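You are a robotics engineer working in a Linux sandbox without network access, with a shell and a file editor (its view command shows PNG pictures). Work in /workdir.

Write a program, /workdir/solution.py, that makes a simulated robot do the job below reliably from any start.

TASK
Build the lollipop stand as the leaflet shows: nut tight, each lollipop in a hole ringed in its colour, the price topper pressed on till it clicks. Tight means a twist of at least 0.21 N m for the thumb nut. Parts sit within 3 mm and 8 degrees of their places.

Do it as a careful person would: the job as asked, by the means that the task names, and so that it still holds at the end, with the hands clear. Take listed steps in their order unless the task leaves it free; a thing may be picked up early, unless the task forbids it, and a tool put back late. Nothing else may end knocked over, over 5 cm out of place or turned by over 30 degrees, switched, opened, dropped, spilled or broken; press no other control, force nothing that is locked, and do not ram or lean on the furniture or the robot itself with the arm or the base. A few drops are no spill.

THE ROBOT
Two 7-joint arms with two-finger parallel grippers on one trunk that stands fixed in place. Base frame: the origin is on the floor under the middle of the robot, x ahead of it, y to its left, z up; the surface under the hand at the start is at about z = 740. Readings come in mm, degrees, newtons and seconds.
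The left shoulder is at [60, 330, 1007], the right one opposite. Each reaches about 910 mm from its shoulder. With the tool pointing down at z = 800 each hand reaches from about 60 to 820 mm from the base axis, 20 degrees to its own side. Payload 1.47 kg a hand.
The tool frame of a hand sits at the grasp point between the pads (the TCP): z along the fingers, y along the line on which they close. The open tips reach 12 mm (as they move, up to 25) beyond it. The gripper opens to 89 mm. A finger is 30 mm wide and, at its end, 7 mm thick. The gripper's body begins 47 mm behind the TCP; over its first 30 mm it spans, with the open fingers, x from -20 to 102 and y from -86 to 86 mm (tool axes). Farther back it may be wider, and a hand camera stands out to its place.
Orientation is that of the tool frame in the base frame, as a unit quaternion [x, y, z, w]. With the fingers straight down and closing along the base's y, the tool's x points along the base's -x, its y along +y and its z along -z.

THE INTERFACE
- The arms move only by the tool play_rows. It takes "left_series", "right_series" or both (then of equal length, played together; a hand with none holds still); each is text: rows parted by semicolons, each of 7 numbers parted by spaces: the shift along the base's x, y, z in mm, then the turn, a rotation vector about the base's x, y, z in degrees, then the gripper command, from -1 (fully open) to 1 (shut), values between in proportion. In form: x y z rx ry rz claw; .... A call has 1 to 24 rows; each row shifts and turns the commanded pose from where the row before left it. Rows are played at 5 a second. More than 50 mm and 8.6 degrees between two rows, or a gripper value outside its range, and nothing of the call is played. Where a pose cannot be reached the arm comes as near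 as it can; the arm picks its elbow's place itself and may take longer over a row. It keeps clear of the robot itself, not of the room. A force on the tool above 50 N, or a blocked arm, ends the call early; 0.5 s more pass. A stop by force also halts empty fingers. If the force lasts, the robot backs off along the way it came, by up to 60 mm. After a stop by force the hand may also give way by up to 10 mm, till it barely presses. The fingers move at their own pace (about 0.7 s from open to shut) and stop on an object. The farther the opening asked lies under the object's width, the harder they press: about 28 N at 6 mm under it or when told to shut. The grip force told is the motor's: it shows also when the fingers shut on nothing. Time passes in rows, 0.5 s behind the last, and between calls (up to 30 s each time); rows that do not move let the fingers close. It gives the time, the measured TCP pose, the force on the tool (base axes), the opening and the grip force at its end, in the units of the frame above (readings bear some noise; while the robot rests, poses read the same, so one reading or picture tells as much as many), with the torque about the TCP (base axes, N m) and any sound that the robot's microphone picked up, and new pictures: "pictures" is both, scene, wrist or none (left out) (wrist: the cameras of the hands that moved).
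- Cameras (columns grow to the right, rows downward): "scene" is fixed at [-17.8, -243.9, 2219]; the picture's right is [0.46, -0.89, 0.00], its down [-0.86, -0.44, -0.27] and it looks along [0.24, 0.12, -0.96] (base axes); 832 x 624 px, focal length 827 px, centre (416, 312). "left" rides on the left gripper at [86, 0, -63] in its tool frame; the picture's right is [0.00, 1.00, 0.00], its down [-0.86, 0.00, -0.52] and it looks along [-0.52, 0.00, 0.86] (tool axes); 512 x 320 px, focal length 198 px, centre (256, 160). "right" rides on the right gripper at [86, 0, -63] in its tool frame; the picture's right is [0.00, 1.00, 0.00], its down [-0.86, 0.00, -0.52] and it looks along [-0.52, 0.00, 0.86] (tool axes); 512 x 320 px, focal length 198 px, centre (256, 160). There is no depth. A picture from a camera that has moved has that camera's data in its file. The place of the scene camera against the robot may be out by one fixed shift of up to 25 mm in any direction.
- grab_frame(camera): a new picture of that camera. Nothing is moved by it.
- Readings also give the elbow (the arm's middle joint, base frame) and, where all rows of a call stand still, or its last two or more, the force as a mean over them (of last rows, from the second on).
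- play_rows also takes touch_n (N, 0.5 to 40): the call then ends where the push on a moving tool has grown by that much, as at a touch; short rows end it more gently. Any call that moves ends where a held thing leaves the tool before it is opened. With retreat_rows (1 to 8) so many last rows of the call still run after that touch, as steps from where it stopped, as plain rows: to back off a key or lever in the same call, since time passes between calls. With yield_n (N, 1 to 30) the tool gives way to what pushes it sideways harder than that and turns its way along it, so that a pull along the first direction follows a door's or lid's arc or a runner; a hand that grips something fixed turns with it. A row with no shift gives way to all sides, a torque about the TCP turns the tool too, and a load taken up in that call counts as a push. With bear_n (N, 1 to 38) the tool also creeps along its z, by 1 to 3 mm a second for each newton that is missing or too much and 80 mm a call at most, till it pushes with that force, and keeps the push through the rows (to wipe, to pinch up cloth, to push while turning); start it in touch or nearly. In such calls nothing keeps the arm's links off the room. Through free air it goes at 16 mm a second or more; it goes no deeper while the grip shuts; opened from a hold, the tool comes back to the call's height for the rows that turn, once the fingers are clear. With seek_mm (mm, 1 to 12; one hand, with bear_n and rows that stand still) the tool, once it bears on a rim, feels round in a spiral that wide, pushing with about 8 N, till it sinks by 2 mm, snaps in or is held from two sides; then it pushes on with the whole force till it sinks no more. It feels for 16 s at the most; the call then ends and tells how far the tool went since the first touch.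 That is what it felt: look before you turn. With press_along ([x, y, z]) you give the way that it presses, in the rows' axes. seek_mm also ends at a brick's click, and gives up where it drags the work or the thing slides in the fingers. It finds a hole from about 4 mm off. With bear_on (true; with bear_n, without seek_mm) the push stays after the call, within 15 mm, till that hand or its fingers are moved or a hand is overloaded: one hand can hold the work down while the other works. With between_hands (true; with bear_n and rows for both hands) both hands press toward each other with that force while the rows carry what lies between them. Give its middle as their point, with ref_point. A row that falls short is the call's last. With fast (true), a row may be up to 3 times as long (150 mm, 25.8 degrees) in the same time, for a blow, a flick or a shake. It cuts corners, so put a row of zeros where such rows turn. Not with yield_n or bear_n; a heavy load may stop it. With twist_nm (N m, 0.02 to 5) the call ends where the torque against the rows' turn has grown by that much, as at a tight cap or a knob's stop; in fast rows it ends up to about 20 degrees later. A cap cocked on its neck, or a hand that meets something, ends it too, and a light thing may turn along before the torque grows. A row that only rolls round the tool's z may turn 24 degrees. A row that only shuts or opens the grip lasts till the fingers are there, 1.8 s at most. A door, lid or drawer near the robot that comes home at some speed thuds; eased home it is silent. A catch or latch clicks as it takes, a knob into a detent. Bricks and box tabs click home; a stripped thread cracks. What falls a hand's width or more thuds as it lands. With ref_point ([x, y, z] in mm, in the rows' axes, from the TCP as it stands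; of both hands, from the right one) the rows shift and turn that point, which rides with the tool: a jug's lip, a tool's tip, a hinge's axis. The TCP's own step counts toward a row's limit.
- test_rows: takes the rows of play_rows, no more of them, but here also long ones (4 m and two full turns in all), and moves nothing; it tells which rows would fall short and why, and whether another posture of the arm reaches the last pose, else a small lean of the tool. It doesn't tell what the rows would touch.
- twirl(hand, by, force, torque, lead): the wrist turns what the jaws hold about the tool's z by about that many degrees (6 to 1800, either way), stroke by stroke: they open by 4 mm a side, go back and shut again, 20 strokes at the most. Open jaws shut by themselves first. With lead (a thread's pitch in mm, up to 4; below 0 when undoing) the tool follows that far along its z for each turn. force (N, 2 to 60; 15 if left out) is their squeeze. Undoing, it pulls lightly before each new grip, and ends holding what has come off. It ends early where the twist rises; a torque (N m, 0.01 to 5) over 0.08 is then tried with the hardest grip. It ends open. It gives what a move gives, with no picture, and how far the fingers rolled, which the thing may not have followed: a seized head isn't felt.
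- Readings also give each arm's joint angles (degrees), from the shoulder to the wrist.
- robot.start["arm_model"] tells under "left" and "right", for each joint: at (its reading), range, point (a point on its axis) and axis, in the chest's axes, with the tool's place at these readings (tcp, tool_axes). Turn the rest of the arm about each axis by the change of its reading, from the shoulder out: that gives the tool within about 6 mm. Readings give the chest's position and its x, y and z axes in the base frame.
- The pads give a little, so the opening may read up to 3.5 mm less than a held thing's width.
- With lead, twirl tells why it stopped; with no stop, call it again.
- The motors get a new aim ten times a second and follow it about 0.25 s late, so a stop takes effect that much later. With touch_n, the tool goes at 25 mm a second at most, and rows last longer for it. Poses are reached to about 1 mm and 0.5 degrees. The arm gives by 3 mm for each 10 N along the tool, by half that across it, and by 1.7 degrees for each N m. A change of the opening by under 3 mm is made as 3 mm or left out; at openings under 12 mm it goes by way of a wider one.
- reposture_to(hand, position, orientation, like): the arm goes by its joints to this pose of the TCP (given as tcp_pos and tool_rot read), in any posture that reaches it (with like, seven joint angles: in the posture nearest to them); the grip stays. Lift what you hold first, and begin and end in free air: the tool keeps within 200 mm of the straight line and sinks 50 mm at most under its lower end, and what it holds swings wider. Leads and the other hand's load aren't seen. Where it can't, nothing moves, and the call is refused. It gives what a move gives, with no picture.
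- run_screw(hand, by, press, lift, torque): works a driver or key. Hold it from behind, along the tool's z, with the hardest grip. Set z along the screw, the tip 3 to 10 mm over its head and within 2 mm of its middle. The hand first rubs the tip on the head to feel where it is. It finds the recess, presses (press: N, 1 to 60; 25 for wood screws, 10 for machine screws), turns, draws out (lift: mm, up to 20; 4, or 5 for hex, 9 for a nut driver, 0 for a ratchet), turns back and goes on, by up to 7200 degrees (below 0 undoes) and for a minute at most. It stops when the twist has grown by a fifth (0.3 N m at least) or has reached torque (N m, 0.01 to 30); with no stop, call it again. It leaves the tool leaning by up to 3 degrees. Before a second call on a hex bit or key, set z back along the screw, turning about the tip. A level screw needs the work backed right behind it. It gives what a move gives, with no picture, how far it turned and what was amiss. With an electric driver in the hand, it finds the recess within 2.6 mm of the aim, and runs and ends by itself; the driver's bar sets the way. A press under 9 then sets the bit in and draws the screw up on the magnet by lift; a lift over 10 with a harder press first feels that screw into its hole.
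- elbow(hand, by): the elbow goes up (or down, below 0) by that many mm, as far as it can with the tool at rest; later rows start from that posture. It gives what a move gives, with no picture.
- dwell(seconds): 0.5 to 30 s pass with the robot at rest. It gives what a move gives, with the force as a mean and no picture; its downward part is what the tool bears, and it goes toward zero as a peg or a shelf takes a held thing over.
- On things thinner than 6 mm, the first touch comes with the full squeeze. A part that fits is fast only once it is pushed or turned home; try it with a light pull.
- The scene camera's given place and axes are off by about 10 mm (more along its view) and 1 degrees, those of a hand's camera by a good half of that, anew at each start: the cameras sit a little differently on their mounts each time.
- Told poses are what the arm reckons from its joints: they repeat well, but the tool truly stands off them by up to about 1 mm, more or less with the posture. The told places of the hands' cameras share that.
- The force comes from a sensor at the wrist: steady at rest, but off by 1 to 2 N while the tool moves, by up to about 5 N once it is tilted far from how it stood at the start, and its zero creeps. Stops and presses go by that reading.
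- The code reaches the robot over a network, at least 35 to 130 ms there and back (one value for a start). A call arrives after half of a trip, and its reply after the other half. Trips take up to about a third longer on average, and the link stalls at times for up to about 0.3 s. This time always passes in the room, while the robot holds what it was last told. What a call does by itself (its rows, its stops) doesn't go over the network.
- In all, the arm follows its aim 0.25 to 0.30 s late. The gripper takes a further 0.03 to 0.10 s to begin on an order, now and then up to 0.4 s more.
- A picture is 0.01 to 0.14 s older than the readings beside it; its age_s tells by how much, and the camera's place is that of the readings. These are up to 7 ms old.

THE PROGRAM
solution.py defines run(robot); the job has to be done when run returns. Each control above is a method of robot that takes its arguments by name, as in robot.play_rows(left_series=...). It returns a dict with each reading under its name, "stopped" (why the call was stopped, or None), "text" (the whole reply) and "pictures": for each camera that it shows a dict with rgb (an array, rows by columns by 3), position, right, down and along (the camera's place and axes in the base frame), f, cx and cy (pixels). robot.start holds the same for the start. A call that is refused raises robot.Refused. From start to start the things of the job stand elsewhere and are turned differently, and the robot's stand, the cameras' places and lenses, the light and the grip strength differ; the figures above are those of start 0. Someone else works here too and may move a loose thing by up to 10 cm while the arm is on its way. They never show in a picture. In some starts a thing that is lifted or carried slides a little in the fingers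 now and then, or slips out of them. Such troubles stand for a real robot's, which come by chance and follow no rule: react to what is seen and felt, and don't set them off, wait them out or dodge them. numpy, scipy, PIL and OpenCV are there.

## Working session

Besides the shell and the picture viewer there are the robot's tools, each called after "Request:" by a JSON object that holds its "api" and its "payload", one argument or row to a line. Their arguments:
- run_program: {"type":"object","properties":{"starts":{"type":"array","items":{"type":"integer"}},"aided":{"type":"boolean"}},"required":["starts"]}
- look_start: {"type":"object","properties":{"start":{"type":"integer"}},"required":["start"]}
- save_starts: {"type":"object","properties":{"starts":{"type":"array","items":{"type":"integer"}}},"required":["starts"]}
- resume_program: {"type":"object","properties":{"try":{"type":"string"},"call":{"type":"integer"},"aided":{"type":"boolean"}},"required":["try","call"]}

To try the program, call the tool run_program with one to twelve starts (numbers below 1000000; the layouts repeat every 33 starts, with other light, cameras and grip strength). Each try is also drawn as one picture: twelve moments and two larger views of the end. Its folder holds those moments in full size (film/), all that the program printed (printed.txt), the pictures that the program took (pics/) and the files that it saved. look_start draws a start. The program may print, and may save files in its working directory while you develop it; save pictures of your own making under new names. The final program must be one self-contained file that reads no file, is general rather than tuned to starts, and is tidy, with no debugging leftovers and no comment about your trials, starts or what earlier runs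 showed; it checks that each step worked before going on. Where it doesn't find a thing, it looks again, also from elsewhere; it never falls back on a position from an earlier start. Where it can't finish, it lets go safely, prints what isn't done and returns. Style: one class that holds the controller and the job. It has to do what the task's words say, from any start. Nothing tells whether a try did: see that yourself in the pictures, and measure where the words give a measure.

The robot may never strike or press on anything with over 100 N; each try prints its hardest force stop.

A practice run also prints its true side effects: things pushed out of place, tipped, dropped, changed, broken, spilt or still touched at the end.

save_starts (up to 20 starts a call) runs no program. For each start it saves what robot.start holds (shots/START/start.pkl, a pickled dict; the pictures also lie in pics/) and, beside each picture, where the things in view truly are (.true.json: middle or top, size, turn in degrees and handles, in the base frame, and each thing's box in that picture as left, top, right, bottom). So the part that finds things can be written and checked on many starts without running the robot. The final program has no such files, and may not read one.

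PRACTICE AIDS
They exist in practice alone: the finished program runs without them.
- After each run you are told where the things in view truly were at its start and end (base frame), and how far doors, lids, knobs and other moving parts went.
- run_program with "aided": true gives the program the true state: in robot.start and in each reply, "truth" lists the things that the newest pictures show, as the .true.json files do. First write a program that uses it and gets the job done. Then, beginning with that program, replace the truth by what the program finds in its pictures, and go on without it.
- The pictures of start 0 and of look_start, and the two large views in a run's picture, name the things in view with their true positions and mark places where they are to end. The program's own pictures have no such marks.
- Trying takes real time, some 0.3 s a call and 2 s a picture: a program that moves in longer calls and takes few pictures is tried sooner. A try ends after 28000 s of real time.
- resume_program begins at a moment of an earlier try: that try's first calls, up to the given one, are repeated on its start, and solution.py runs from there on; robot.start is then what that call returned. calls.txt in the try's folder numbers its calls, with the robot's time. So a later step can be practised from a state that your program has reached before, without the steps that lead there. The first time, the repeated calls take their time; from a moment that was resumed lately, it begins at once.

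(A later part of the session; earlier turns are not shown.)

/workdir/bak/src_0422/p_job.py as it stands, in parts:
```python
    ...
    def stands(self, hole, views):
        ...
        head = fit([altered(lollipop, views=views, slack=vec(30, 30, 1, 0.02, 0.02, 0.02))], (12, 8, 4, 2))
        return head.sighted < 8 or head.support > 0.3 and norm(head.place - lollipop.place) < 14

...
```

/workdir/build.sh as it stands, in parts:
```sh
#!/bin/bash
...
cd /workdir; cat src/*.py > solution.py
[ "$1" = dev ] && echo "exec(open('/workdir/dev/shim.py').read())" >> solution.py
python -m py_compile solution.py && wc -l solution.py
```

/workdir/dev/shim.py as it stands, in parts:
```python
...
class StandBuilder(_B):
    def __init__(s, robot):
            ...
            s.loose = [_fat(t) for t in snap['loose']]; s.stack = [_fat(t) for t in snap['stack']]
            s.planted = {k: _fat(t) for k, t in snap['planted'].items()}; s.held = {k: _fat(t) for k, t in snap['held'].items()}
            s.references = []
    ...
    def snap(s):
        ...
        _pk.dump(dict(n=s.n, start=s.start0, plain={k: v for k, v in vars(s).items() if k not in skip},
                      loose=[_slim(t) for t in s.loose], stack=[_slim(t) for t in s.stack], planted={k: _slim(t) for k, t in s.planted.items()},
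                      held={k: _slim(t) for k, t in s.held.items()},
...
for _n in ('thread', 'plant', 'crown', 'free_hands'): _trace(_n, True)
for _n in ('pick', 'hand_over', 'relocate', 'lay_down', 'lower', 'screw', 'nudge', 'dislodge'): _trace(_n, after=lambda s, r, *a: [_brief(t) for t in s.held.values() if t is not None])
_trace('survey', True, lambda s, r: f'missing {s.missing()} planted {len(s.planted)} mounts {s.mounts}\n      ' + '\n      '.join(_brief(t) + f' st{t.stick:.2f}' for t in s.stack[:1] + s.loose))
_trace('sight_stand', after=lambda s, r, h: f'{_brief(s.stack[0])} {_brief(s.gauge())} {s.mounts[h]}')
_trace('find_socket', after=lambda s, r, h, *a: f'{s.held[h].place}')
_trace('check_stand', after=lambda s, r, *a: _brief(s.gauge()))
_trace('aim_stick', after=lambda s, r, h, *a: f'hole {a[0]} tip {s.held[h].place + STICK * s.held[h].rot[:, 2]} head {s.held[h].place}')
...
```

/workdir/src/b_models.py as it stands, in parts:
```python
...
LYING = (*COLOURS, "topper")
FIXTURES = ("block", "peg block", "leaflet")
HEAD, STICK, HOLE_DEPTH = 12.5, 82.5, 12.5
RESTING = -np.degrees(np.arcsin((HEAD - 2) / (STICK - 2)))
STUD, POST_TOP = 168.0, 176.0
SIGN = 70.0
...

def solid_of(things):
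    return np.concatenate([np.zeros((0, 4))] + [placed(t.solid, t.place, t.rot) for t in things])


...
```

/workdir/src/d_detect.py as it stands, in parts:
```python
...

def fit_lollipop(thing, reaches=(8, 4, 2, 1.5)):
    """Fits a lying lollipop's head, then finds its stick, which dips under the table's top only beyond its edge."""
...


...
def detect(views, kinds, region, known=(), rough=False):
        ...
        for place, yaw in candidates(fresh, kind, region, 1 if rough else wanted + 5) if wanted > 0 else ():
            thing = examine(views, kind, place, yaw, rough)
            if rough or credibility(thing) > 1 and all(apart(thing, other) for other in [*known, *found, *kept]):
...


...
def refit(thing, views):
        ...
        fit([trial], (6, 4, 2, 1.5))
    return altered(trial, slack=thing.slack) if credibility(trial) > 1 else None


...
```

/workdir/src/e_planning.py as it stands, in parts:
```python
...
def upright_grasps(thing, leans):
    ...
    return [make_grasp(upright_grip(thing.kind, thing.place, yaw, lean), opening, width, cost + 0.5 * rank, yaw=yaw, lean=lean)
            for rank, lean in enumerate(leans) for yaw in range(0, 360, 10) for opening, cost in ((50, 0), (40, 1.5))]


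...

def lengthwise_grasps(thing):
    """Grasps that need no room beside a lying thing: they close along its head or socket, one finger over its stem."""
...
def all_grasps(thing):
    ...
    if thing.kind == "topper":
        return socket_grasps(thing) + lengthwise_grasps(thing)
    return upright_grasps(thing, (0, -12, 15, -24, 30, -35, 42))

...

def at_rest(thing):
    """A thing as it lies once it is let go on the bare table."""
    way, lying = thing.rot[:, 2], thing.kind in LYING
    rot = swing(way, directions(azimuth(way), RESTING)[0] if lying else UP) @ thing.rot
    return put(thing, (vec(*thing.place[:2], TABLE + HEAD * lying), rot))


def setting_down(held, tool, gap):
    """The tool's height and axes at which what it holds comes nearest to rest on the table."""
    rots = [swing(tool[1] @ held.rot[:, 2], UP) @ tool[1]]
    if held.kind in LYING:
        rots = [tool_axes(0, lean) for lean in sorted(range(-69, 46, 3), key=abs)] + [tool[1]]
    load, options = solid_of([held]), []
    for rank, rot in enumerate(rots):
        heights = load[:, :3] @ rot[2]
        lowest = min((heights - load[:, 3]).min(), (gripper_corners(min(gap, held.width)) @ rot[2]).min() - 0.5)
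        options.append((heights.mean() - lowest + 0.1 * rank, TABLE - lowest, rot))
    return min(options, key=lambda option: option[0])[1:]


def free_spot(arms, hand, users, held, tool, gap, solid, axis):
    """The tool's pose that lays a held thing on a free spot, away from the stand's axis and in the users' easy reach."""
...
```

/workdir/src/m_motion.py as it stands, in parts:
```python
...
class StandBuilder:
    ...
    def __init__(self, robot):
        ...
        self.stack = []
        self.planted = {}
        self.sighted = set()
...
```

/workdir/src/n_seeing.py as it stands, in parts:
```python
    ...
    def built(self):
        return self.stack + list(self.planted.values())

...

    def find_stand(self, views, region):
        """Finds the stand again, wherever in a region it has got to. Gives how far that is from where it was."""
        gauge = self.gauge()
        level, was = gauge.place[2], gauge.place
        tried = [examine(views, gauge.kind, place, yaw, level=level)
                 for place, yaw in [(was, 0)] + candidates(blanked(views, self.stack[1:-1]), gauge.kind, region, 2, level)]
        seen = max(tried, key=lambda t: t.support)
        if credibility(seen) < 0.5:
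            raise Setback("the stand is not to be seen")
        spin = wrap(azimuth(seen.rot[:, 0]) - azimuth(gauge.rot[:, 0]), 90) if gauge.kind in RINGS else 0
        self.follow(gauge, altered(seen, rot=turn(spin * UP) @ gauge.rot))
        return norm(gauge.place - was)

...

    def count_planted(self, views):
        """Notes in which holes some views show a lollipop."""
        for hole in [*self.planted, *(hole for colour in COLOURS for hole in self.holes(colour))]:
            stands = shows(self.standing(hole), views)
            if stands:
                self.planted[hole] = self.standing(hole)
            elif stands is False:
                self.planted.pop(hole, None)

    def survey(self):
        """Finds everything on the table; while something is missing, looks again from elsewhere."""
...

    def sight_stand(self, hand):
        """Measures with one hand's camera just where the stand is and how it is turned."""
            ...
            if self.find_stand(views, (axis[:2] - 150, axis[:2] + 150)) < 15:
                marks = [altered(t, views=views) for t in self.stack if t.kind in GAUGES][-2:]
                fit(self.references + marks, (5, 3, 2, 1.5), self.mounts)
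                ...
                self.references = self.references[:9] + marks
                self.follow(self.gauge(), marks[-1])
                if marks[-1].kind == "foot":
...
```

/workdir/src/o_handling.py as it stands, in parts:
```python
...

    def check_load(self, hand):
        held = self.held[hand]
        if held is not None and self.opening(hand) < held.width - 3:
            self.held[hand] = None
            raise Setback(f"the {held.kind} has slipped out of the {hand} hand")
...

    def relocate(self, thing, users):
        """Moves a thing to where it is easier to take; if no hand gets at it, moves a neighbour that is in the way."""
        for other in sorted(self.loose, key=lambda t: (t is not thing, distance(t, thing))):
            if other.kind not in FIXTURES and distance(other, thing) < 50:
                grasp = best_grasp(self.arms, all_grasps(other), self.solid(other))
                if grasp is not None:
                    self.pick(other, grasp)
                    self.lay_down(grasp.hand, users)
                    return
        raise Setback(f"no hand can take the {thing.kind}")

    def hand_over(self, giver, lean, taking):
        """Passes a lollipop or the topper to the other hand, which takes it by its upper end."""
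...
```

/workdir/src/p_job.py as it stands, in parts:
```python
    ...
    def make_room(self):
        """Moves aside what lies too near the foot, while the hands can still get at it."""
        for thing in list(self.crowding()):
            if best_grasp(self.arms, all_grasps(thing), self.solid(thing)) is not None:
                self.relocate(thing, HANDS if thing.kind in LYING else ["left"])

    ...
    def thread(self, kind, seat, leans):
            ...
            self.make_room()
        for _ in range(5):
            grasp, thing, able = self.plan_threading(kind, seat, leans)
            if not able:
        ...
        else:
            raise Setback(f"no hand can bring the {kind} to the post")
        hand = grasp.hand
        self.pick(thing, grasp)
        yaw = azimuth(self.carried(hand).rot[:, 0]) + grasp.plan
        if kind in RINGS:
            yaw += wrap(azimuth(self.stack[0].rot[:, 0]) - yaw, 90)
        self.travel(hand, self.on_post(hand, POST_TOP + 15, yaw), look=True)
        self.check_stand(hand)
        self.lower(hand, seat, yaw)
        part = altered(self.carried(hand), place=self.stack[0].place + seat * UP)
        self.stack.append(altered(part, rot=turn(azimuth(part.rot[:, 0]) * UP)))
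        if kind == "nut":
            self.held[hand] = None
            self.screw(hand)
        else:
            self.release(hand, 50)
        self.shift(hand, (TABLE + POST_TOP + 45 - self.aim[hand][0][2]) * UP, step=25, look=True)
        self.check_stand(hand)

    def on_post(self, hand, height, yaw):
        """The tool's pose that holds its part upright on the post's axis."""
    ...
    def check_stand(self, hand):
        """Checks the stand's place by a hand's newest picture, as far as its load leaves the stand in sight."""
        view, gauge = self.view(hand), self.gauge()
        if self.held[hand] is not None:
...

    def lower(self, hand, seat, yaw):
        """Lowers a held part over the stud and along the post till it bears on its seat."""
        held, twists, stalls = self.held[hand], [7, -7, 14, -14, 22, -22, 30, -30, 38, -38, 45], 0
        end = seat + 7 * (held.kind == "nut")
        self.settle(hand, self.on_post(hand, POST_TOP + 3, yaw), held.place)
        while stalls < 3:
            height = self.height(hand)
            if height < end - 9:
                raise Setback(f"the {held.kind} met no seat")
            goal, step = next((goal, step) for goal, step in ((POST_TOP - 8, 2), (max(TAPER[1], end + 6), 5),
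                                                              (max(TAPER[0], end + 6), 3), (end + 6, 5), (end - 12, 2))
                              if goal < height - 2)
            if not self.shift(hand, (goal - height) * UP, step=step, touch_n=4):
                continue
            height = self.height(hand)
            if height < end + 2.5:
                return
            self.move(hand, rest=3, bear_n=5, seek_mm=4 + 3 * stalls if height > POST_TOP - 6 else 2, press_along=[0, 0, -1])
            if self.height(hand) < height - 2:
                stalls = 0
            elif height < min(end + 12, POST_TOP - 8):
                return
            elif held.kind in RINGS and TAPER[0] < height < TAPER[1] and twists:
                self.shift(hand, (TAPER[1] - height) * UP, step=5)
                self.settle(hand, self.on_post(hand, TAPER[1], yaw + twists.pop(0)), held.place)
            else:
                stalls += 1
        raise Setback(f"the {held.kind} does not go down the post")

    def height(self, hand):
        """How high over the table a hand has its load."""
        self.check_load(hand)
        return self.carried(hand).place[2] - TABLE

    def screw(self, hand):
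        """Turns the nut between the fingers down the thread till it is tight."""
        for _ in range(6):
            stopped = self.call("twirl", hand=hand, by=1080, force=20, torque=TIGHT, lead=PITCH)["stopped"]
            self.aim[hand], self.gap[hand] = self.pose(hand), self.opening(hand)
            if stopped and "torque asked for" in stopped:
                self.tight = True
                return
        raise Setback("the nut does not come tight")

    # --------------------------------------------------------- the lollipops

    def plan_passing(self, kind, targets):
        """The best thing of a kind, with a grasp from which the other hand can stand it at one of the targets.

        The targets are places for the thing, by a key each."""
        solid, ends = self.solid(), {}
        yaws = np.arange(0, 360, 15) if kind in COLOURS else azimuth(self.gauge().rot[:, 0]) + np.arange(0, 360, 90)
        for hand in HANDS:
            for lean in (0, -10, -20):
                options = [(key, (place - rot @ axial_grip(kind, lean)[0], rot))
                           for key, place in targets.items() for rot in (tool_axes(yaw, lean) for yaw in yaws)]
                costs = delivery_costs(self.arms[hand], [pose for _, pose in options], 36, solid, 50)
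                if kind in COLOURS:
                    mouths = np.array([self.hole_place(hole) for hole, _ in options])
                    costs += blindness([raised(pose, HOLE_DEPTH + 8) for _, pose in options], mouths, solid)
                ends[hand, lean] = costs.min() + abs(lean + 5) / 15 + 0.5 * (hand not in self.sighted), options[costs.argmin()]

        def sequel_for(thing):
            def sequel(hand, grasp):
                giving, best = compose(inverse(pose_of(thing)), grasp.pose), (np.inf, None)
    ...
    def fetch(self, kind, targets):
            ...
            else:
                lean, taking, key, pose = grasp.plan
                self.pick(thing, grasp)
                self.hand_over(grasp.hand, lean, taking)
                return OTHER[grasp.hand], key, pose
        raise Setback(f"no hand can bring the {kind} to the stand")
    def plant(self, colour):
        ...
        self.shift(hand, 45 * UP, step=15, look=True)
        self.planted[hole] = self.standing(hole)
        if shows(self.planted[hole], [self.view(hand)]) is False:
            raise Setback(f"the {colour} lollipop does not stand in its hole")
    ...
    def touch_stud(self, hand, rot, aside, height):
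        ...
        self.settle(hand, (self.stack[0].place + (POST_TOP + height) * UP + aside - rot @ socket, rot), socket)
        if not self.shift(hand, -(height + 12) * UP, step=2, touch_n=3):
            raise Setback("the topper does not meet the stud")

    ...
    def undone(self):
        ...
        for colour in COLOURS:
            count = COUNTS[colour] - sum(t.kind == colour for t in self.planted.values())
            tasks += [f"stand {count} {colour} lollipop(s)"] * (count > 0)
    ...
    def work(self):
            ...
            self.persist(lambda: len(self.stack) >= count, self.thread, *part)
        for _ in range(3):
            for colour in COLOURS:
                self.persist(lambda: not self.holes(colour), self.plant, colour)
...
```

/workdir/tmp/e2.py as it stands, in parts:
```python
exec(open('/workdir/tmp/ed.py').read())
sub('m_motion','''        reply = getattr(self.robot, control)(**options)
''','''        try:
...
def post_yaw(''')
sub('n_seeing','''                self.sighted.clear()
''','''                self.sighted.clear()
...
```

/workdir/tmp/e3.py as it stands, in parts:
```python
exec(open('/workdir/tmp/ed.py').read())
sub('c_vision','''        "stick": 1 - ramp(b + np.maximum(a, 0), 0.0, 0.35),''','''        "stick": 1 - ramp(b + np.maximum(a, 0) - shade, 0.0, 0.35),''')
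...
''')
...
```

View /workdir/tmp/a.png

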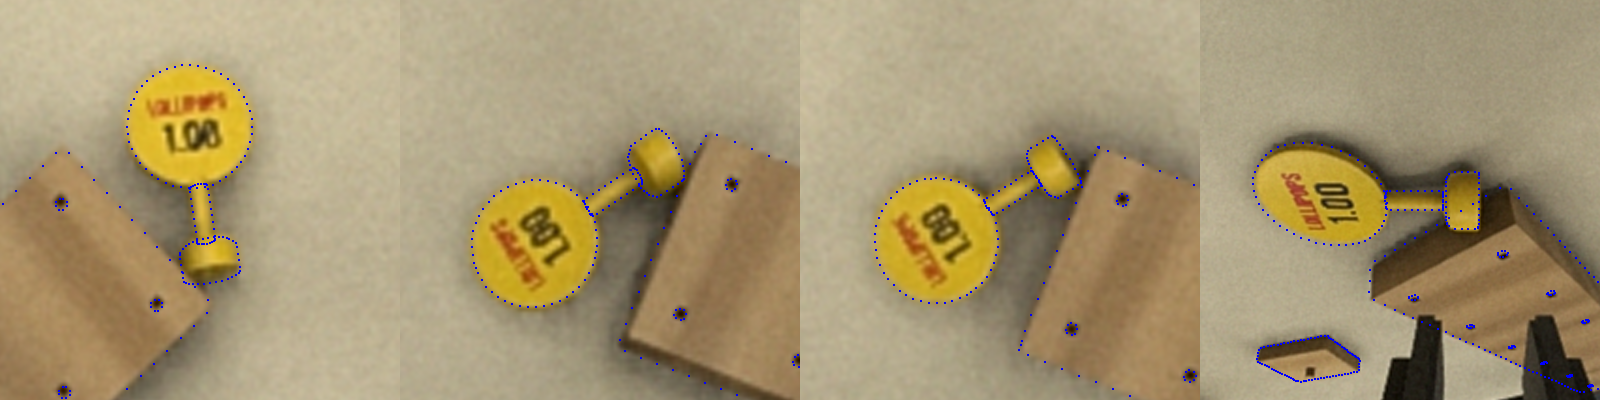

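```bash
cd /workdir; rm -rf bak/src_0600; mkdir -p bak; cp -r src bak/src_0600; cat > tmp/e1.py <<'E'
exec(open('/workdir/tmp/ed.py').read())
# ---- models: tipped parts
sub('b_models','''FIXTURES = ("block", "peg block", "leaflet")
''','''FIXTURES = ("block", "peg block", "leaflet")
# The small round parts, which may tip onto their rims when they fall: radius and height.
SLEEVES = {"spacer": (15, 22), "collar": (16, 9), "nut": (14.7, 14)}
''')
sub('b_models','''def solid_of(things):''','''def tipped(thing):
    return thing.kind in SLEEVES and thing.rot[2, 2] < 0.5


def solid_of(things):''')

# ---- detection
method('d_detect','fit_lollipop','''
def fit_lollipop(thing, props):
    """Fits a lying lollipop's head, which rests on the table unless it is on a prop, and then finds its stick.

    The stick dips under the table's top only beyond its edge."""
    fit([thing])
    if thing.place[2] < TABLE + HEAD + 4 or norm(props[:, :3] - thing.place).min(initial=np.inf) > HEAD + 4:
        sight = unit(np.mean([unit(thing.place - v.place) for v in thing.views], 0))
        place = thing.place + sight * (TABLE + HEAD - thing.place[2]) / min(sight[2], -0.5)
        thing = altered(fit([altered(thing, place=place, slack=ROUND)], (4, 2, 1.5)), slack=thing.slack)
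    ways = directions(np.arange(0, 360, 2.0), RESTING + np.arange(-24, 49, 6))
    for _ in range(2):
        slope, tips = np.degrees(np.arcsin(ways[:, 2])), thing.place + STICK * ways
        beside = tips[:, None] * vec(1, 1, 0) + TABLE * UP + 10 * heading(np.arange(0, 360, 60.0))
        sunk = ramp(TABLE + 1.5 - tips[:, 2], 0, 2) * ramp(shown(thing.views, "ground", beside).mean(1), 0.3, 0.6)
        merit = stick_merit(thing.views, thing.kind, thing.place, ways)
        merit *= (1 - 0.15 * ramp(np.abs(slope - RESTING), 0, 5)) * (1 - 0.5 * sunk)
        best = merit.argmax()
        thing.rot, thing.stick = frame(ways[best], UP), merit[best]
        ways = directions(azimuth(ways[best]) + np.arange(-3, 3.1, 0.5), slope[best] + np.arange(-6, 6.1, 1.5))
    return thing
''')
method('d_detect','examine','''
def fit_sleeve(views, kind, place):
    """Fits a small round part standing; if it fits badly, also lying on its rim."""
    radius, height = SLEEVES[kind]
    fits = [fit([make_thing(kind, place, views=views)], (10, 5, 3, 2))]
    for way in heading(np.arange(0, 360, 30.0)) if fits[0].support < 0.65 else ():
        lying = make_thing(kind, fits[0].place + radius * UP - height / 2 * way, frame(way, UP), views)
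        fits.append(fit([altered(lying, slack=FLAT)], (8, 5, 3, 2)))
    return max(fits, key=lambda t: t.support - 0.1 * tipped(t))


def examine(views, kind, place, yaw, rough=False, level=TABLE, props=()):
    """Fits a kind at a candidate place."""
    views = [v for v in views if visible(v, place + np.r_[0 * UP[None], SEARCH[kind][2]]).any()]
    if kind == "topper":
        return fit_topper(views, place)
    if kind in COLOURS:
        return fit_lollipop(make_thing(kind, place, views=views), solid_of([t for t in props if t.kind not in COLOURS]))
    place = vec(place[0], place[1], level)
    if kind in SLEEVES:
        return fit_sleeve(views, kind, place)
    if kind in RINGS:
        yaws = np.arange(0, 90, 2.0)
        yaw = yaws[sum(shown(views, colour, place + at @ turn(yaws[:, None] * UP).transpose(0, 2, 1))
                       for colour, at in RINGS[kind]).argmax()]
    return fit([make_thing(kind, place, turn(yaw * UP), views)], (14, 8, 5) if rough else (10, 5, 3, 2))
''')
sub('d_detect','thing = examine(views, kind, place, yaw, rough)','thing = examine(views, kind, place, yaw, rough, props=[*known, *found])')
sub('d_detect','''    return altered(trial, slack=thing.slack) if credibility(trial) > 1 else None''',
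 '''    return altered(trial, slack=thing.slack) if credibility(trial) > (1.4 if thing.kind in SLEEVES else 1) else None''')
sub('d_detect','norm(head.place - lollipop.place) < 14','norm(head.place - lollipop.place) < 16')

# ---- planning
sub('e_planning','''def lengthwise_grasps(thing):''','''def stem_grasps(thing):
    ends = placed(thing.solid[thing.solid[:, 3] < 4], *pose_of(thing))
    return [make_grasp(pose, 22, 8.0, cost + 3) for along in (29, 33) for depth in (6, 3)
            for pose, cost in crosswise_poses(thing, along, depth, (22, 8))
            if ((thing.place + along * thing.rot[:, 2] - pose[0]) @ pose[1])[2] < 23
            and min(clearance(pose, gap, ends) for gap in (22, 8)) > 1]


def rim_grasps(thing):
    """Grasps across a part that lies on its rim; the more they lean, the nearer to upright they can set it."""
    radius, height = SLEEVES[thing.kind]
    return [make_grasp(pose, 2 * radius + 14, 2 * radius, 4 * norm(pose[1][:, 2] @ (UP + pose[1][:, 1] * pose[1][2, 1])) ** 4)
            for pose, _ in crosswise_poses(thing, height / 2, 8, (2 * radius + 14, 2 * radius)) if abs(pose[1][2, 1]) < 0.01]


def lengthwise_grasps(thing):''')
sub('e_planning','''4 * norm(pose[1][:, 2] @ (UP + pose[1][:, 1] * pose[1][2, 1])) ** 4)''','''4 * pose[1][2, 2] ** 4)''')
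sub('e_planning','''        return socket_grasps(thing) + lengthwise_grasps(thing)
    return upright_grasps''','''        return socket_grasps(thing) + stem_grasps(thing) + lengthwise_grasps(thing)
    return rim_grasps(thing) if tipped(thing) else upright_grasps''')
sub('e_planning','''            for rank, lean in enumerate(leans) for yaw in range(0, 360, 10) for opening, cost in ((50, 0), (40, 1.5))]''',
'''            for rank, lean in enumerate(leans) for yaw in range(0, 360, 10) for opening, cost in ((50, 0), (40, 1.5))
            if not tipped(thing)]''')
method('e_planning','at_rest','''
def at_rest(thing):
    """A thing as it lies once it is let go on the bare table."""
    way = thing.rot[:, 2]
    if thing.kind in LYING:
        return put(thing, (vec(*thing.place[:2], TABLE + HEAD), swing(way, directions(azimuth(way), RESTING)[0]) @ thing.rot))
    return make_thing(thing.kind, vec(*solid_of([thing])[:, :2].mean(0), TABLE), swing(way, UP) @ thing.rot)
''')
method('e_planning','setting_down','''
def setting_down(held, tool, gap):
    """The tool's height and axes at which what it holds comes nearest to rest on the table; a part comes to stand."""
    if held.kind in LYING:
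        rots = [tool_axes(0, lean) for lean in sorted(range(-69, 46, 3), key=abs)] + [tool[1]]
    else:
        rots = [min((tool_axes(0, lean) for lean in range(-58, 43)), key=lambda rot: -abs(rot[2] @ held.rot[:, 2]))]
    load, options = solid_of([held]), []
    for rank, rot in enumerate(rots):
        heights = load[:, :3] @ rot[2]
        lowest = min((heights - load[:, 3]).min(), (gripper_corners(min(gap, held.width)) @ rot[2]).min() - 0.5)
        options.append((heights.mean() - lowest + 0.1 * rank, TABLE - lowest, rot))
    return min(options, key=lambda option: option[0])[1:]
''')

# ---- seeing
sub('m_motion','self.planted = {}','self.planted = set()')
sub('n_seeing','return self.stack + list(self.planted.values())','return self.stack + [self.standing(hole) for hole in self.planted]')
method('n_seeing','gauge','''
def gauges(self):
    """The topmost two of the parts that show well where the stand is."""
    return [t for t in self.stack if t.kind in GAUGES][-2:]
'''.replace('\n','\n    '))
method('n_seeing','follow','''
    def follow(self, fits):
        """Moves the stand to where fits of its gauges show it. Each tier has play on the post, and so a turn of its own."""
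        for part, seen in zip(self.gauges(), fits):
            if part.kind in RINGS and credibility(seen) > 0.5:
                spin = wrap(azimuth(seen.rot[:, 0]) - azimuth(part.rot[:, 0]), 90)
                part.rot = turn(spin * UP) @ part.rot
                if part.kind == "large tier" and abs(spin) > 8:
                    self.stack[0].rot = turn(spin * UP) @ self.stack[0].rot
        for part in self.stack:
            part.place = vec(*fits[-1].place[:2], part.place[2])
''')
method('n_seeing','find_stand','''
    def find_stand(self, views, region):
        """Finds the stand again, wherever in a region it has got to. Gives how far that is from where it was."""
        *lower, top = self.gauges()
        was = top.place
        places = [(was, 0)] + candidates(blanked(views, self.stack[1:-1]), top.kind, region, 2, was[2])
        seen = max((examine(views, top.kind, place, yaw, level=was[2]) for place, yaw in places), key=lambda t: t.support)
        if credibility(seen) < 0.5:
            raise Setback("the stand is not to be seen")
        self.follow([examine(views, t.kind, vec(*seen.place[:2], t.place[2]), 0, level=t.place[2]) for t in lower] + [seen])
        return norm(top.place - was)
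''')
method('n_seeing','count_planted','''
    def count_planted(self, views):
        """Notes in which holes some views show a lollipop."""
        for hole in [*self.planted, *(hole for colour in COLOURS for hole in self.holes(colour))]:
            stands = shows(self.standing(hole), views)
            if stands:
                self.planted.add(hole)
            elif stands is False:
                self.planted.discard(hole)
''')
sub('n_seeing','marks = [altered(t, views=views) for t in self.stack if t.kind in GAUGES][-2:]','marks = [altered(t, views=views) for t in self.gauges()]')
sub('n_seeing','self.follow(self.gauge(), marks[-1])','self.follow(marks)')
sub('n_seeing','''    def sight_stand(self, hand):''','''    def look_closer(self, hand, thing):
        """Finds a loose thing afresh, from nearby, within the distance that it may have been moved."""
        views = self.look_round(hand, thing.place, 230, 3)
        self.loose = [t for t in self.loose if t is not thing]
        found = detect(views, [thing.kind], (thing.place[:2] - 150, thing.place[:2] + 150), self.loose + self.built())
        if not found:
            raise Setback(f"the {thing.kind} is not where it was")
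        self.loose += [altered(t, views=[]) for t in found]
        return min(self.loose[-len(found):], key=lambda t: norm(t.place - thing.place))

    def sight_stand(self, hand):''')

# ---- handling
method('o_handling','pick','''
    def approach(self, thing, grasp):
        """Brings a hand over a thing for a last look, and gives the thing as it shows; None if it lies otherwise than thought."""
        hand, hover = grasp.hand, raised(grasp.pose, HOVER)
        self.park(OTHER[hand])
        self.gap[hand] = max(grasp.opening, 44 * (clearance(hover, 44, self.solid()) > 8))
        self.travel(hand, hover, look=True)
        seen = refit(thing, [self.view(hand)])
        if seen is None or norm(seen.place - thing.place) > 8:
            seen = self.look_closer(hand, thing)
            if norm(seen.place - thing.place) > 4 or norm(seen.rot[:, 2] - thing.rot[:, 2]) > 0.1:
                return None
            self.loose = [thing if t is seen else t for t in self.loose]
            self.gap[hand] = grasp.opening
            self.travel(hand, hover)
        if self.gap[hand] != grasp.opening:
            self.grip(hand, grasp.opening)
        return altered(seen, place=thing.place) if norm(seen.place - thing.place) < 2.5 else seen

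    def pick(self, thing, grasp):
        """Takes a thing off the table, unless it turns out to lie otherwise. Tells whether it did."""
        hand, seen = grasp.hand, self.approach(thing, grasp)
        if seen is None:
            return False
        spin = turn(rotvec(seen.rot @ thing.rot.T) * UP) if thing.kind in LYING else np.eye(3)
        pose = (seen.place - thing.place) * vec(1, 1, 0) + thing.place + spin @ (grasp.pose[0] - thing.place), spin @ grasp.pose[1]
        if descent_room(pose, grasp.opening, grasp.width, self.solid(thing)) < 0.1:
            pose = grasp.pose
        self.move(hand, raised(pose, 32))
        self.shift(hand, (pose[0] - self.pose(hand)[0]) * vec(0.7, 0.7, 0) + (pose[0][2] - self.aim[hand][0][2]) * UP, step=5, touch_n=5)
        if self.pose(hand)[0][2] > pose[0][2] + 3:
            raise self.mishap(hand, pose, f"the fingers met something on their way to the {thing.kind}")
        if not self.pinch(hand, grasp.width):
            raise self.mishap(hand, pose, f"the fingers did not close on the {thing.kind}")
        self.loose = [t for t in self.loose if t is not thing]
        self.take(hand, seen, grasp.width)
        self.lift(hand)
        return True
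''')
method('o_handling','relocate','''
    def relocate(self, thing, users):
        """Moves a thing to where it is easier to take; if no hand gets at it, moves a neighbour that is in the way."""
        near = [t for t in self.loose if t.kind not in FIXTURES and distance(t, thing) < 50]
        for leeway, other in product((0, 1.2), sorted(near, key=lambda t: (t is not thing, distance(t, thing)))):
            grasp = best_grasp(self.arms, all_grasps(other), self.solid(other) - vec(0, 0, 0, leeway))
            if grasp is not None:
                if self.pick(other, grasp):
                    self.lay_down(grasp.hand, users)
                return
        raise Setback(f"no hand can take the {thing.kind}")
''')

# ---- job
sub('p_job','''        for thing in list(self.crowding()):
            if best_grasp(self.arms, all_grasps(thing), self.solid(thing)) is not None:
                self.relocate(thing, HANDS if thing.kind in LYING else ["left"])''',
'''        for _ in range(8):
            thing = next((t for t in self.crowding() if best_grasp(self.arms, all_grasps(t), self.solid(t))), None)
            if thing is None:
                return
            self.relocate(thing, HANDS if thing.kind in LYING else ["left"])''')
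sub('p_job','''        for _ in range(5):
            grasp, thing, able''','''        for _ in range(7):
            grasp, thing, able''')
sub('p_job','''            else:
                break
        else:
            raise Setback(f"no hand can bring the {kind} to the post")
        hand = grasp.hand
        self.pick(thing, grasp)
''','''            elif self.pick(thing, grasp):
                break
        else:
            raise Setback(f"no hand can bring the {kind} to the post")
        hand = grasp.hand
''')
sub('p_job','''        self.lower(hand, seat, yaw)
        part = altered(self.carried(hand), place=self.stack[0].place + seat * UP)
        self.stack.append(altered(part, rot=turn(azimuth(part.rot[:, 0]) * UP)))
        if kind == "nut":
            self.held[hand] = None
            self.screw(hand)
        else:
            self.release(hand, 50)
        self.shift(hand, (TABLE + POST_TOP + 45 - self.aim[hand][0][2]) * UP, step=25, look=True)
        self.check_stand(hand)
''','''        self.lower(hand, seat, yaw)
        self.stack.append(make_thing(kind, self.stack[0].place + seat * UP, turn(azimuth(self.carried(hand).rot[:, 0]) * UP)))
        if kind == "nut" and self.holding(hand):
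            self.screw(hand)
        else:
            self.release(hand, 50)
        self.leave_post(hand)

    def leave_post(self, hand):
        self.shift(hand, (TABLE + POST_TOP + 45 - self.aim[hand][0][2]) * UP, step=25, look=True)
        self.check_stand(hand)
''')
sub('p_job','view, gauge = self.view(hand), self.gauge()','view, gauge = self.view(hand), self.gauges()[-1]')
sub('p_job','azimuth(self.gauge().rot[:, 0])','azimuth(self.stack[0].rot[:, 0])')
method('p_job','lower','''
    def lower(self, hand, seat, yaw):
        """Lowers a held part over the stud and along the post till it bears on its seat, or slips down to it."""
        held, twists, stalls = self.held[hand], [7, -7, 14, -14, 22, -22, 30, -30, 38, -38, 45], 0
        end = seat + 7 * (held.kind == "nut")
        self.settle(hand, self.on_post(hand, POST_TOP + 3, yaw), held.place)
        self.check_load(hand)
        while self.holding(hand):
            height = self.height(hand)
            if height < end - 9:
                raise Setback(f"the {held.kind} met no seat")
            if stalls == 3 or norm((self.carried(hand).place - self.stack[0].place)[:2]) > 11:
                raise Setback(f"the {held.kind} does not go down the post")
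            goal, step = next((goal, step) for goal, step in ((POST_TOP - 8, 2), (max(TAPER[1], end + 6), 5),
                                                              (max(TAPER[0], end + 6), 3), (end + 6, 5), (end - 12, 2))
                              if goal < height - 2)
            if not self.shift(hand, (goal - height) * UP, step=step, touch_n=4) or not self.holding(hand):
                continue
            height = self.height(hand)
            if height < end + 2.5:
                return
            self.move(hand, rest=3, bear_n=5, seek_mm=4 + 2 * stalls if height > POST_TOP - 6 else 2, press_along=[0, 0, -1])
            if self.height(hand) < height - 2:
                stalls = 0
            elif height < min(end + 12, POST_TOP - 8):
                return
            elif held.kind in RINGS and TAPER[0] < height < TAPER[1] and twists:
                self.shift(hand, (TAPER[1] - height) * UP, step=5)
                self.settle(hand, self.on_post(hand, TAPER[1], yaw + twists.pop(0)), held.place)
            else:
                stalls += 1
                self.shift(hand, 4 * UP)
                self.settle(hand, self.on_post(hand, height + 4, yaw), held.place)
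''')
sub('p_job','''        self.check_load(hand)
        return self.carried(hand).place[2] - TABLE''','''        return self.carried(hand).place[2] - TABLE''')
method('p_job','screw','''
    def screw(self, hand):
        """Turns the nut between the fingers down the thread till it is tight."""
        self.held[hand] = None
        for _ in range(6):
            stopped = self.call("twirl", hand=hand, by=1080, force=20, torque=TIGHT, lead=PITCH)["stopped"]
            self.aim[hand], self.gap[hand] = self.pose(hand), self.opening(hand)
            if stopped and "torque asked for" in stopped:
                self.tight = True
                return
        raise Setback("the nut does not come tight")

    def tighten(self):
        """Takes hold again of a nut that sits loose on the stud, and tightens it."""
        nut = altered(self.stack[-1], place=self.stack[-1].place + 4 * UP)
        grasp = best_grasp(self.arms, upright_grasps(nut, (0,)), solid_of(self.loose + self.stack[:-2]))
        if grasp is None:
            raise Setback("no hand reaches the nut")
        if grasp.hand not in self.sighted:
            return self.sight_stand(grasp.hand)
        self.park(OTHER[grasp.hand])
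        self.gap[grasp.hand] = grasp.opening
        self.travel(grasp.hand, raised(grasp.pose, HOVER), look=True)
        self.check_stand(grasp.hand)
        self.settle(grasp.hand, raised(grasp.pose, 25))
        if self.shift(grasp.hand, -25 * UP, step=5, touch_n=4) or not self.pinch(grasp.hand, grasp.width):
            raise self.mishap(grasp.hand, grasp.pose, "the fingers did not close on the nut")
        self.screw(grasp.hand)
        self.leave_post(grasp.hand)
''')
sub('o_handling','''    def check_load(self, hand):
        held = self.held[hand]
        if held is not None and self.opening(hand) < held.width - 3:
''','''    def holding(self, hand):
        return self.opening(hand) > self.held[hand].width - 3

    def check_load(self, hand):
        held = self.held[hand]
        if held is not None and not self.holding(hand):
''')
sub('p_job','''        for _ in range(6):
            grasp, thing = self.plan_passing''','''        for _ in range(8):
            grasp, thing = self.plan_passing''')
sub('p_job','''            else:
                lean, taking, key, pose = grasp.plan
                self.pick(thing, grasp)
''','''            elif self.pick(thing, grasp):
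                lean, taking, key, pose = grasp.plan
''')
sub('p_job','''        self.planted[hole] = self.standing(hole)
        if shows(self.planted[hole], [self.view(hand)]) is False:''','''        self.planted.add(hole)
        if shows(self.standing(hole), [self.view(hand)]) is False:''')
sub('p_job','sum(t.kind == colour for t in self.planted.values())','sum(t.kind == colour for t in self.built())')
sub('p_job','''        for _ in range(3):
            for colour in COLOURS:''','''        self.persist(lambda: self.tight, self.tighten)
        for _ in range(3):
            for colour in COLOURS:''')
E
python tmp/e1.py; grep -n "self.height(hand)" src/p_job.py | wc -l; sed -n '/def gauges/,/def follow/p' src/n_seeing.py
```

```text
9
    def gauges(self):
        """The topmost two of the parts that show well where the stand is."""
        return [t for t in self.stack if t.kind in GAUGES][-2:]
    

    def follow(self, fits):
```

```bash
cd /workdir; cat > tmp/e2.py <<'E'
exec(open('/workdir/tmp/ed.py').read())
sub('n_seeing','[-2:]\n    \n','[-2:]\n')
method('n_seeing','follow','''
    def follow(self, fits):
        """Moves the stand to where fits of its gauges show it. Each tier has play on the post, and so a turn of its own."""
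        for gauge, seen in zip(self.gauges(), fits):
            if credibility(seen) > 0.5:
                spin = wrap(azimuth(seen.rot[:, 0]) - azimuth(gauge.rot[:, 0]), 90) * (gauge.kind in RINGS)
                for part in [gauge, self.stack[0]] if gauge.kind == "large tier" and abs(spin) > 8 else [gauge]:
                    part.rot = turn(spin * UP) @ part.rot
                for part in self.stack:
                    part.place = vec(*seen.place[:2], part.place[2])
''')
method('n_seeing','find_stand','''
    def find_stand(self, views, region):
        """Finds the stand again by its widest part, wherever in a region it has got to. Gives how far that is."""
        widest = self.stack[2 * (len(self.stack) > 2)]
        was = widest.place
        places = [(was, 0)] + candidates(views, widest.kind, region, 2, was[2])
        seen = max((examine(views, widest.kind, place, yaw, level=was[2]) for place, yaw in places), key=lambda t: t.support)
        if credibility(seen) < 0.5:
            raise Setback("the stand is not to be seen")
        self.follow([examine(views, t.kind, vec(*seen.place[:2], t.place[2]), 0, level=t.place[2]) for t in self.gauges()])
        return norm(widest.place - was)
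''')
sub('p_job','''        if not self.shift(hand, -(height + 12) * UP, step=2, touch_n=3):
            raise Setback("the topper does not meet the stud")''','''        touched = self.shift(hand, -(height + 12) * UP, step=2, touch_n=3)
        self.check_load(hand)
        if not touched:
            raise Setback("the topper does not meet the stud")''')
sub('dev/shim.py',"s.planted = {k: _fat(t) for k, t in snap['planted'].items()};","s.planted = set(snap['planted']);")
sub('dev/shim.py',"planted={k: _slim(t) for k, t in s.planted.items()},","planted={k: _slim(s.standing(k)) for k in s.planted},")
sub('dev/shim.py',"_brief(s.gauge())} {s.mounts[h]}","_brief(s.gauges())} {s.mounts[h]}")
sub('dev/shim.py',"_brief(s.gauge()))","_brief(s.gauges()[-1]))")
sub('dev/shim.py',"'nudge', 'dislodge')","'tighten')")
sub('dev/shim.py',"_trace('find_socket'","_trace('look_closer', after=lambda s, r, *a: _brief(r))\n_trace('find_socket'")
E
python tmp/e2.py; ./build.sh; cat > tmp/t1.py <<'E'
exec(open('/workdir/dev/lab.py').read())
exec(''.join(open(f).read() for f in sorted(glob.glob('/workdir/src/[m-z]_*.py'))))
def builder(run,n):
    S=snap(run,n); B=StandBuilder.__new__(StandBuilder); st=S.raw['start']
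    B.arms={h:arm_from_model(st['arm_model'][h],np.array(st['chest position']),np.array(st['chest axes'])) for h in HANDS}
    B.loose,B.stack,B.planted,B.sighted=S.loose,S.stack,set(S.planted),set(S.sighted); return B
def sviews(run,n):
    R=[r for r in recs(run) if n<r['n']<=n+6]; return [rview(run,r['n'],r['hand']) for r in R]
E
cat > tmp/t2.py <<'E'
exec(open('/workdir/tmp/t1.py').read())
for run,n in (('025_start53',247),('025_start53',362),('025_start50',643),('025_start52',96),('025_start49',567)):
    V=sviews(run,n)
    for off in (vec(0,0,0),vec(70,-60,0)):
        B=builder(run,n); p=B.stack[0].place.copy()
        for t in B.stack: t.place=t.place+off
        y0=[azimuth(t.rot[:,0]) for t in B.gauges()]
        B.find_stand(V,WHOLE_TABLE)
        if len(B.stack)>6: B.count_planted(V)
        print(run,n,len(V),B.stack[0].place-p,np.array([azimuth(t.rot[:,0]) for t in B.gauges()])-y0,len(B.planted))
    t0=time.time(); L=detect(V,[k for k in SEARCH if k!='foot'],WHOLE_TABLE,B.built())
    print('  ',time.time()-t0,[(t.kind,t.place.round(0).tolist(),round(t.support,2),tipped(t)) for t in L if t.kind in ('red','spacer','nut','collar')])
E
python tmp/t2.py
```

```text
2106 solution.py
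025_start53 247 12 [0.22 0.27 0.  ] [-5.79 -0.2 ] 2
025_start53 247 12 [0.23 0.3  0.  ] [-5.79 -0.21] 2
   5.667382478713989 [('red', [245.0, -465.0, 753.0], np.float64(0.67), False), ('red', [697.0, -472.0, 752.0], np.float64(0.61), False)]
025_start53 362 12 [-0.11  0.14  0.  ] [-5.82 -0.1 ] 3
025_start53 362 12 [-0.11  0.13  0.  ] [-5.82 -0.09] 3
   5.602903842926025 [('red', [245.0, -465.0, 752.0], np.float64(0.67), False)]
025_start50 643 12 [0.3  0.07 0.  ] [-1.61  0.09] 12
025_start50 643 12 [0.3  0.07 0.  ] [-1.61  0.09] 12
   1.1142621040344238 []
025_start52 96 12 [-0.02 -0.16  0.  ] [0.   0.26] 0
025_start52 96 12 [-0.02 -0.16  0.  ] [0.   0.26] 0
   5.844233512878418 [('spacer', [466.0, 645.0, 755.0], np.float64(0.77), np.True_), ('nut', [353.0, 195.0, 740.0], np.float64(0.72), np.False_), ('collar', [405.0, 411.0, 740.0], np.float64(0.95), np.False_), ('red', [606.0, -92.0, 752.0], np.float64(0.74), False), ('red', [461.0, 74.0, 752.0], np.float64(0.73), False), ('red', [450.0, -44.0, 752.0], np.float64(0.71), False), ('red', [519.0, -272.0, 752.0], np.float64(0.68), False)]
025_start49 567 12 [ 0.29 -0.25  0.  ] [-0.17  0.07] 12
025_start49 567 12 [ 0.29 -0.26  0.  ] [-0.17  0.06] 12
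   2.033759117126465 []
```

```bash
cd /workdir; ./build.sh dev; echo "025_start52 96" > dev/resume.txt; ls runs/025_start52/snap*
```

```text
2107 solution.py
runs/025_start52/snap0000.pkl
runs/025_start52/snap0006.pkl
runs/025_start52/snap0047.pkl
runs/025_start52/snap0083.pkl
runs/025_start52/snap0091.pkl
runs/025_start52/snap0096.pkl
runs/025_start52/snap0102.pkl
runs/025_start52/snap0129.pkl
runs/025_start52/snap0158.pkl
runs/025_start52/snap0164.pkl
runs/025_start52/snap0193.pkl
runs/025_start52/snap0199.pkl
runs/025_start52/snap0208.pkl
runs/025_start52/snap0212.pkl
runs/025_start52/snap0218.pkl
runs/025_start52/snap0247.pkl
runs/025_start52/snap0253.pkl
runs/025_start52/snap0285.pkl
runs/025_start52/snap0291.pkl
runs/025_start52/snap0300.pkl
runs/025_start52/snap0304.pkl
runs/025_start52/snap0310.pkl
runs/025_start52/snap0338.pkl
runs/025_start52/snap0344.pkl
runs/025_start52/snap0374.pkl
```

Request:
{"api": "resume_program", "payload": {
  "try": "025_start52",
  "call": 96
}}

```text
start 52: the program ran to its end; ended at 1361 s after 613 calls; force stops 0; side effects: none; picture: runs/026_start52/film.png
truly, at the start (base frame, mm): stand foot middle [499.0, 187.0, 828.0], turned -97.0 degrees; large tier middle [583.0, 396.0, 761.0], turned 97.0 degrees; small tier middle [450.0, 707.0, 759.0], turned -176.0 degrees; spacer middle [672.0, 533.0, 751.0], turned 81.0 degrees; spacer middle [428.0, 561.0, 751.0], turned 27.0 degrees; collar middle [405.0, 411.0, 744.0], turned 0.0 degrees; red lollipop middle [447.0, -78.0, 748.0], turned 176.0 degrees; red lollipop middle [445.0, 105.0, 748.0], turned 26.0 degrees; red lollipop middle [641.0, -90.0, 748.0], turned -88.0 degrees; red lollipop middle [551.0, -261.0, 748.0], turned -69.0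 degrees; green lollipop middle [331.0, -172.0, 748.0], turned -10.0 degrees; green lollipop middle [697.0, -233.0, 748.0], turned 140.0 degrees; green lollipop middle [629.0, 111.0, 748.0], turned 89.0 degrees; green lollipop middle [340.0, -74.0, 748.0], turned 159.0 degrees; yellow lollipop middle [385.0, 15.0, 748.0], turned 5.0 degrees; yellow lollipop middle [288.0, -13.0, 748.0], turned 29.0 degrees
truly, at the end (base frame, mm): stand foot middle [572.0, 201.0, 828.0], turned -96.0 degrees; large tier middle [572.0, 201.0, 799.0], turned 80.0 degrees; small tier middle [572.0, 201.0, 860.0], turned 169.0 degrees; collar middle [572.0, 202.0, 884.0], turned -1.0 degrees; red lollipop middle [648.0, 188.0, 829.0], turned 75.0 degrees; red lollipop middle [584.0, 278.0, 829.0], turned 152.0 degrees; red lollipop middle [559.0, 125.0, 829.0], turned -22.0 degrees; red lollipop middle [490.0, 217.0, 829.0], turned 44.0 degrees; green lollipop middle [528.0, 264.0, 829.0], turned -62.0 degrees; green lollipop middle [509.0, 157.0, 829.0], turned -59.0 degrees; green lollipop middle [636.0, 247.0, 829.0], turned 104.0 degrees; green lollipop middle [619.0, 136.0, 829.0], turned 30.0 degrees; yellow lollipop middle [608.0, 229.0, 893.0], turned 0.0 degrees; yellow lollipop middle [550.0, 240.0, 893.0], turned -21.0 degrees; yellow lollipop middle [594.0, 164.0, 893.0], turned 141.0 degrees; yellow lollipop middle [538.0, 182.0, 893.0], turned -2.0 degrees
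[96 thread] Setback: no spacer is to be seen.
The stand is built.
calls 709 t 1360.7 cpu 53 stack 8 planted 12 tight True
```

```bash
cd /workdir; ./lg 026_start52 100 160 | grep -v -E '^ (red|green|yellow|block|leaf|peg|top|nut|coll)' | cut -c1-170 | head -60; grep -c look_closer runs/026_start52/log.txt
```

```text
 100 183.7 r6 [pic] l [470.0,292.0,1010.0] g88.8 F[0.0,-0.5,0.6] r [468.8,-309.6,1010.6] g88.8 F[-0.9,-0.2,0.1] 
 101 186.4 r6 [pic] l [470.4,481.6,1009.9] g88.8 F[0.1,-0.3,0.0] r [469.0,-121.1,1010.4] g88.8 F[-0.6,-0.1,0.0] 
 102 191.2 r17 [pic] l [569.3,562.1,1009.6] g88.8 F[0.0,0.0,-0.5] r [568.2,-40.2,1011.2] g88.8 F[0.0,-0.6,-0.5] 
 103 193.3 r6 [pic] l [569.8,372.0,1009.8] g88.8 F[0.7,-0.3,-0.2] r [568.2,-230.5,1011.0] g88.8 F[0.1,-0.4,-0.1] 
 104 195.2 r6 [pic] l [569.3,181.2,1009.7] g88.8 F[-0.3,0.3,-0.6] r [567.7,-420.1,1011.1] g88.8 F[-0.2,-0.5,0.1] 
 => survey missing [] planted 0 
 foot[571.8 201.8 740. ] yaw81.8 s0.99 st1.00
 small tier[449.6 708.5 740. ] yaw4.2 s0.88 st1.00
 spacer[465.8 645.3 755. ] yaw-65.8 s0.77 st1.00
# thread spacer 80 (22,28) @104
## sight_stand left @104
 => sight_stand foot[571.8 201.8 740. ] yaw81.8 s0.99 (foot[571.8 201.8 740. ] yaw81.8 s0.99,large tier[571.8 201.8 778. ] yaw-8.0 s0.87) [-3.5 1.1 1.7 -0.4 -0.4 0.2] cpu
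## relocate spacer[465.8 645.3 755. ] yaw-65.8 s0.77 (left) @104
### pick spacer[465.8 645.3 755. ] yaw-65.8 s0.77 grasp(left [467.8 624.4 770. ] lean[35.8 3.4 0. ] yaw95 o44 w30 c2.8) @104
 106 204.6 r7 r [308.1,-559.0,1040.2] g88.8 F[-0.5,-0.5,0.4] 
 107 206.4 reposture_to r0 r [310.3,-560.6,1039.9] g88.8 F[-0.7,-0.2,-0.1] 
 109 209.6 r12 [pic] l [466.9,627.3,845.1] g43.6 F[-0.4,-0.5,0.5] 
 110 210.4 r1 l [467.9,626.6,802.8] g43.6 F[-0.9,-1.0,0.5] 
 111 212.6 r7 touch_n=5 l [466.8,625.3,769.3] g43.6 F[-0.3,-0.4,0.8] 
 112 213.8 r1 l [466.9,625.2,769.2] g29.5 F[-0.6,-0.5,0.9] 
 113 214.8 r2 l [467.3,625.3,781.9] g29.5 F[-0.5,-0.3,0.4] 
 114 216.2 r3 l [467.3,624.9,844.6] g29.5 F[-0.5,-0.8,0.4] 
 => pick ['spacer[-7.8 -0. 23.3] yaw-179.8 s0.62'] cpu0.1
### lay_down left (left) @114
 116 221.2 r12 l [583.7,636.1,841.4] g29.5 F[0.1,0.1,-1.2] 
 117 222.4 r3 l [583.4,636.3,780.5] g29.5 F[0.3,0.3,-0.5] 
 118 224.4 r7 touch_n=2.5 l [583.6,635.5,766.8] g29.5 F[0.3,0.1,-0.3] T
 119 225.5 r1 l [583.6,635.5,766.8] g47.5 F[0.5,0.4,-0.7] 
 120 226.7 r3 l [582.7,635.7,841.3] g47.5 F[0.4,-0.4,-1.2] 
 => lay_down [] cpu1.8
 => relocate [] cpu2.0
## pick spacer[585.4 622.1 740. ] yaw100.0 s0.00 grasp(left [585.4 614. 770.2] lean[22. -0. 0.] yaw90 o50 w29.7 c0.0) @120
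 122 230.1 r11 [pic] l [585.7,616.3,845.0] g50.9 F[0.1,0.1,0.5] 
 123 231.8 r1 l [590.2,613.4,803.0] g50.9 F[0.0,-0.7,0.5] 
 124 234.5 r7 touch_n=5 l [589.6,612.2,769.8] g50.9 F[0.1,-0.3,0.4] 
 125 235.8 r1 l [589.6,612.2,769.8] g29.2 F[0.1,-0.3,0.3] 
 126 236.8 r2 l [590.0,612.0,781.1] g29.2 F[-0.3,-0.3,-0.2] 
 127 238.0 r3 l [589.4,611.2,843.8] g29.2 F[0.1,0.0,-0.4] 
 => pick ['spacer[ 4.5 -0. 30.4] yaw169.3 s0.98'] cpu0.1
 131 242.4 r16 [pic] l [571.3,195.8,960.1] g29.2 F[-0.6,-0.3,0.3] 
## check_stand left @131
 => check_stand large tier[571.8 201.8 778. ] yaw-8.0 s0.87 cpu0.0
## lower left 80 100.1 @131
 132 243.5 r2 l [571.7,196.6,948.8] g29.2 F[0.2,-0.2,0.3] 
 133 244.5 r2 l [572.5,194.6,948.9] g29.2 F[0.0,-0.2,0.0] 
 134 245.5 r2 l [571.1,194.4,948.5] g29.2 F[0.2,-0.3,0.0] 
 135 247.4 r6 touch_n=4 l [571.8,194.5,937.2] g29.2 F[-0.1,-0.7,0.3] 
 136 249.4 r7 touch_n=4 l [571.3,194.5,907.2] g29.2 F[-0.1,-0.2,-0.4] 
 137 252.0 r10 touch_n=4 l [571.5,194.3,880.5] g29.2 F[-0.1,-0.6,0.4] 
 138 253.6 r5 touch_n=4 l [571.7,194.2,856.4] g29.2 F[0.0,-0.3,0.2] 
 139 255.4 r10 touch_n=4 l [571.5,194.1,849.7] g29.2 F[0.0,-0.2,0.6] T
 => lower ['spacer[ 4.5 -0. 30.4] yaw169.3 s0.98'] cpu0.0
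 140 256.5 r1 l [571.5,194.1,849.6] g50.4 F[0.0,-0.1,0.3] 
 141 258.3 r6 [pic] l [571.2,194.6,961.6] g50.4 F[0.0,-0.3,0.6] 
## check_stand left @141
 => check_stand large tier[571.8 201.8 778. ] yaw-8.0 s0.87 cpu0.0
# thread small tier 102 (0,-12,12) @141
## sight_stand left @141
 => sight_stand foot[571.8 201.8 740. ] yaw81.8 s0.99 (foot[571.8 201.8 740. ] yaw81.8 s0.99,large tier[571.8 201.8 778. ] yaw-8.0 s0.87) [-3.5 1.1 1.7 -0.4 -0.4 0.2] cpu
## pick small tier[449.6 708.5 740. ] yaw4.2 s0.88 grasp(left [449.6 708.5 784.3] lean[0. 0. 0.] yaw130 o50 w32.0 c0.0) @141
0
```

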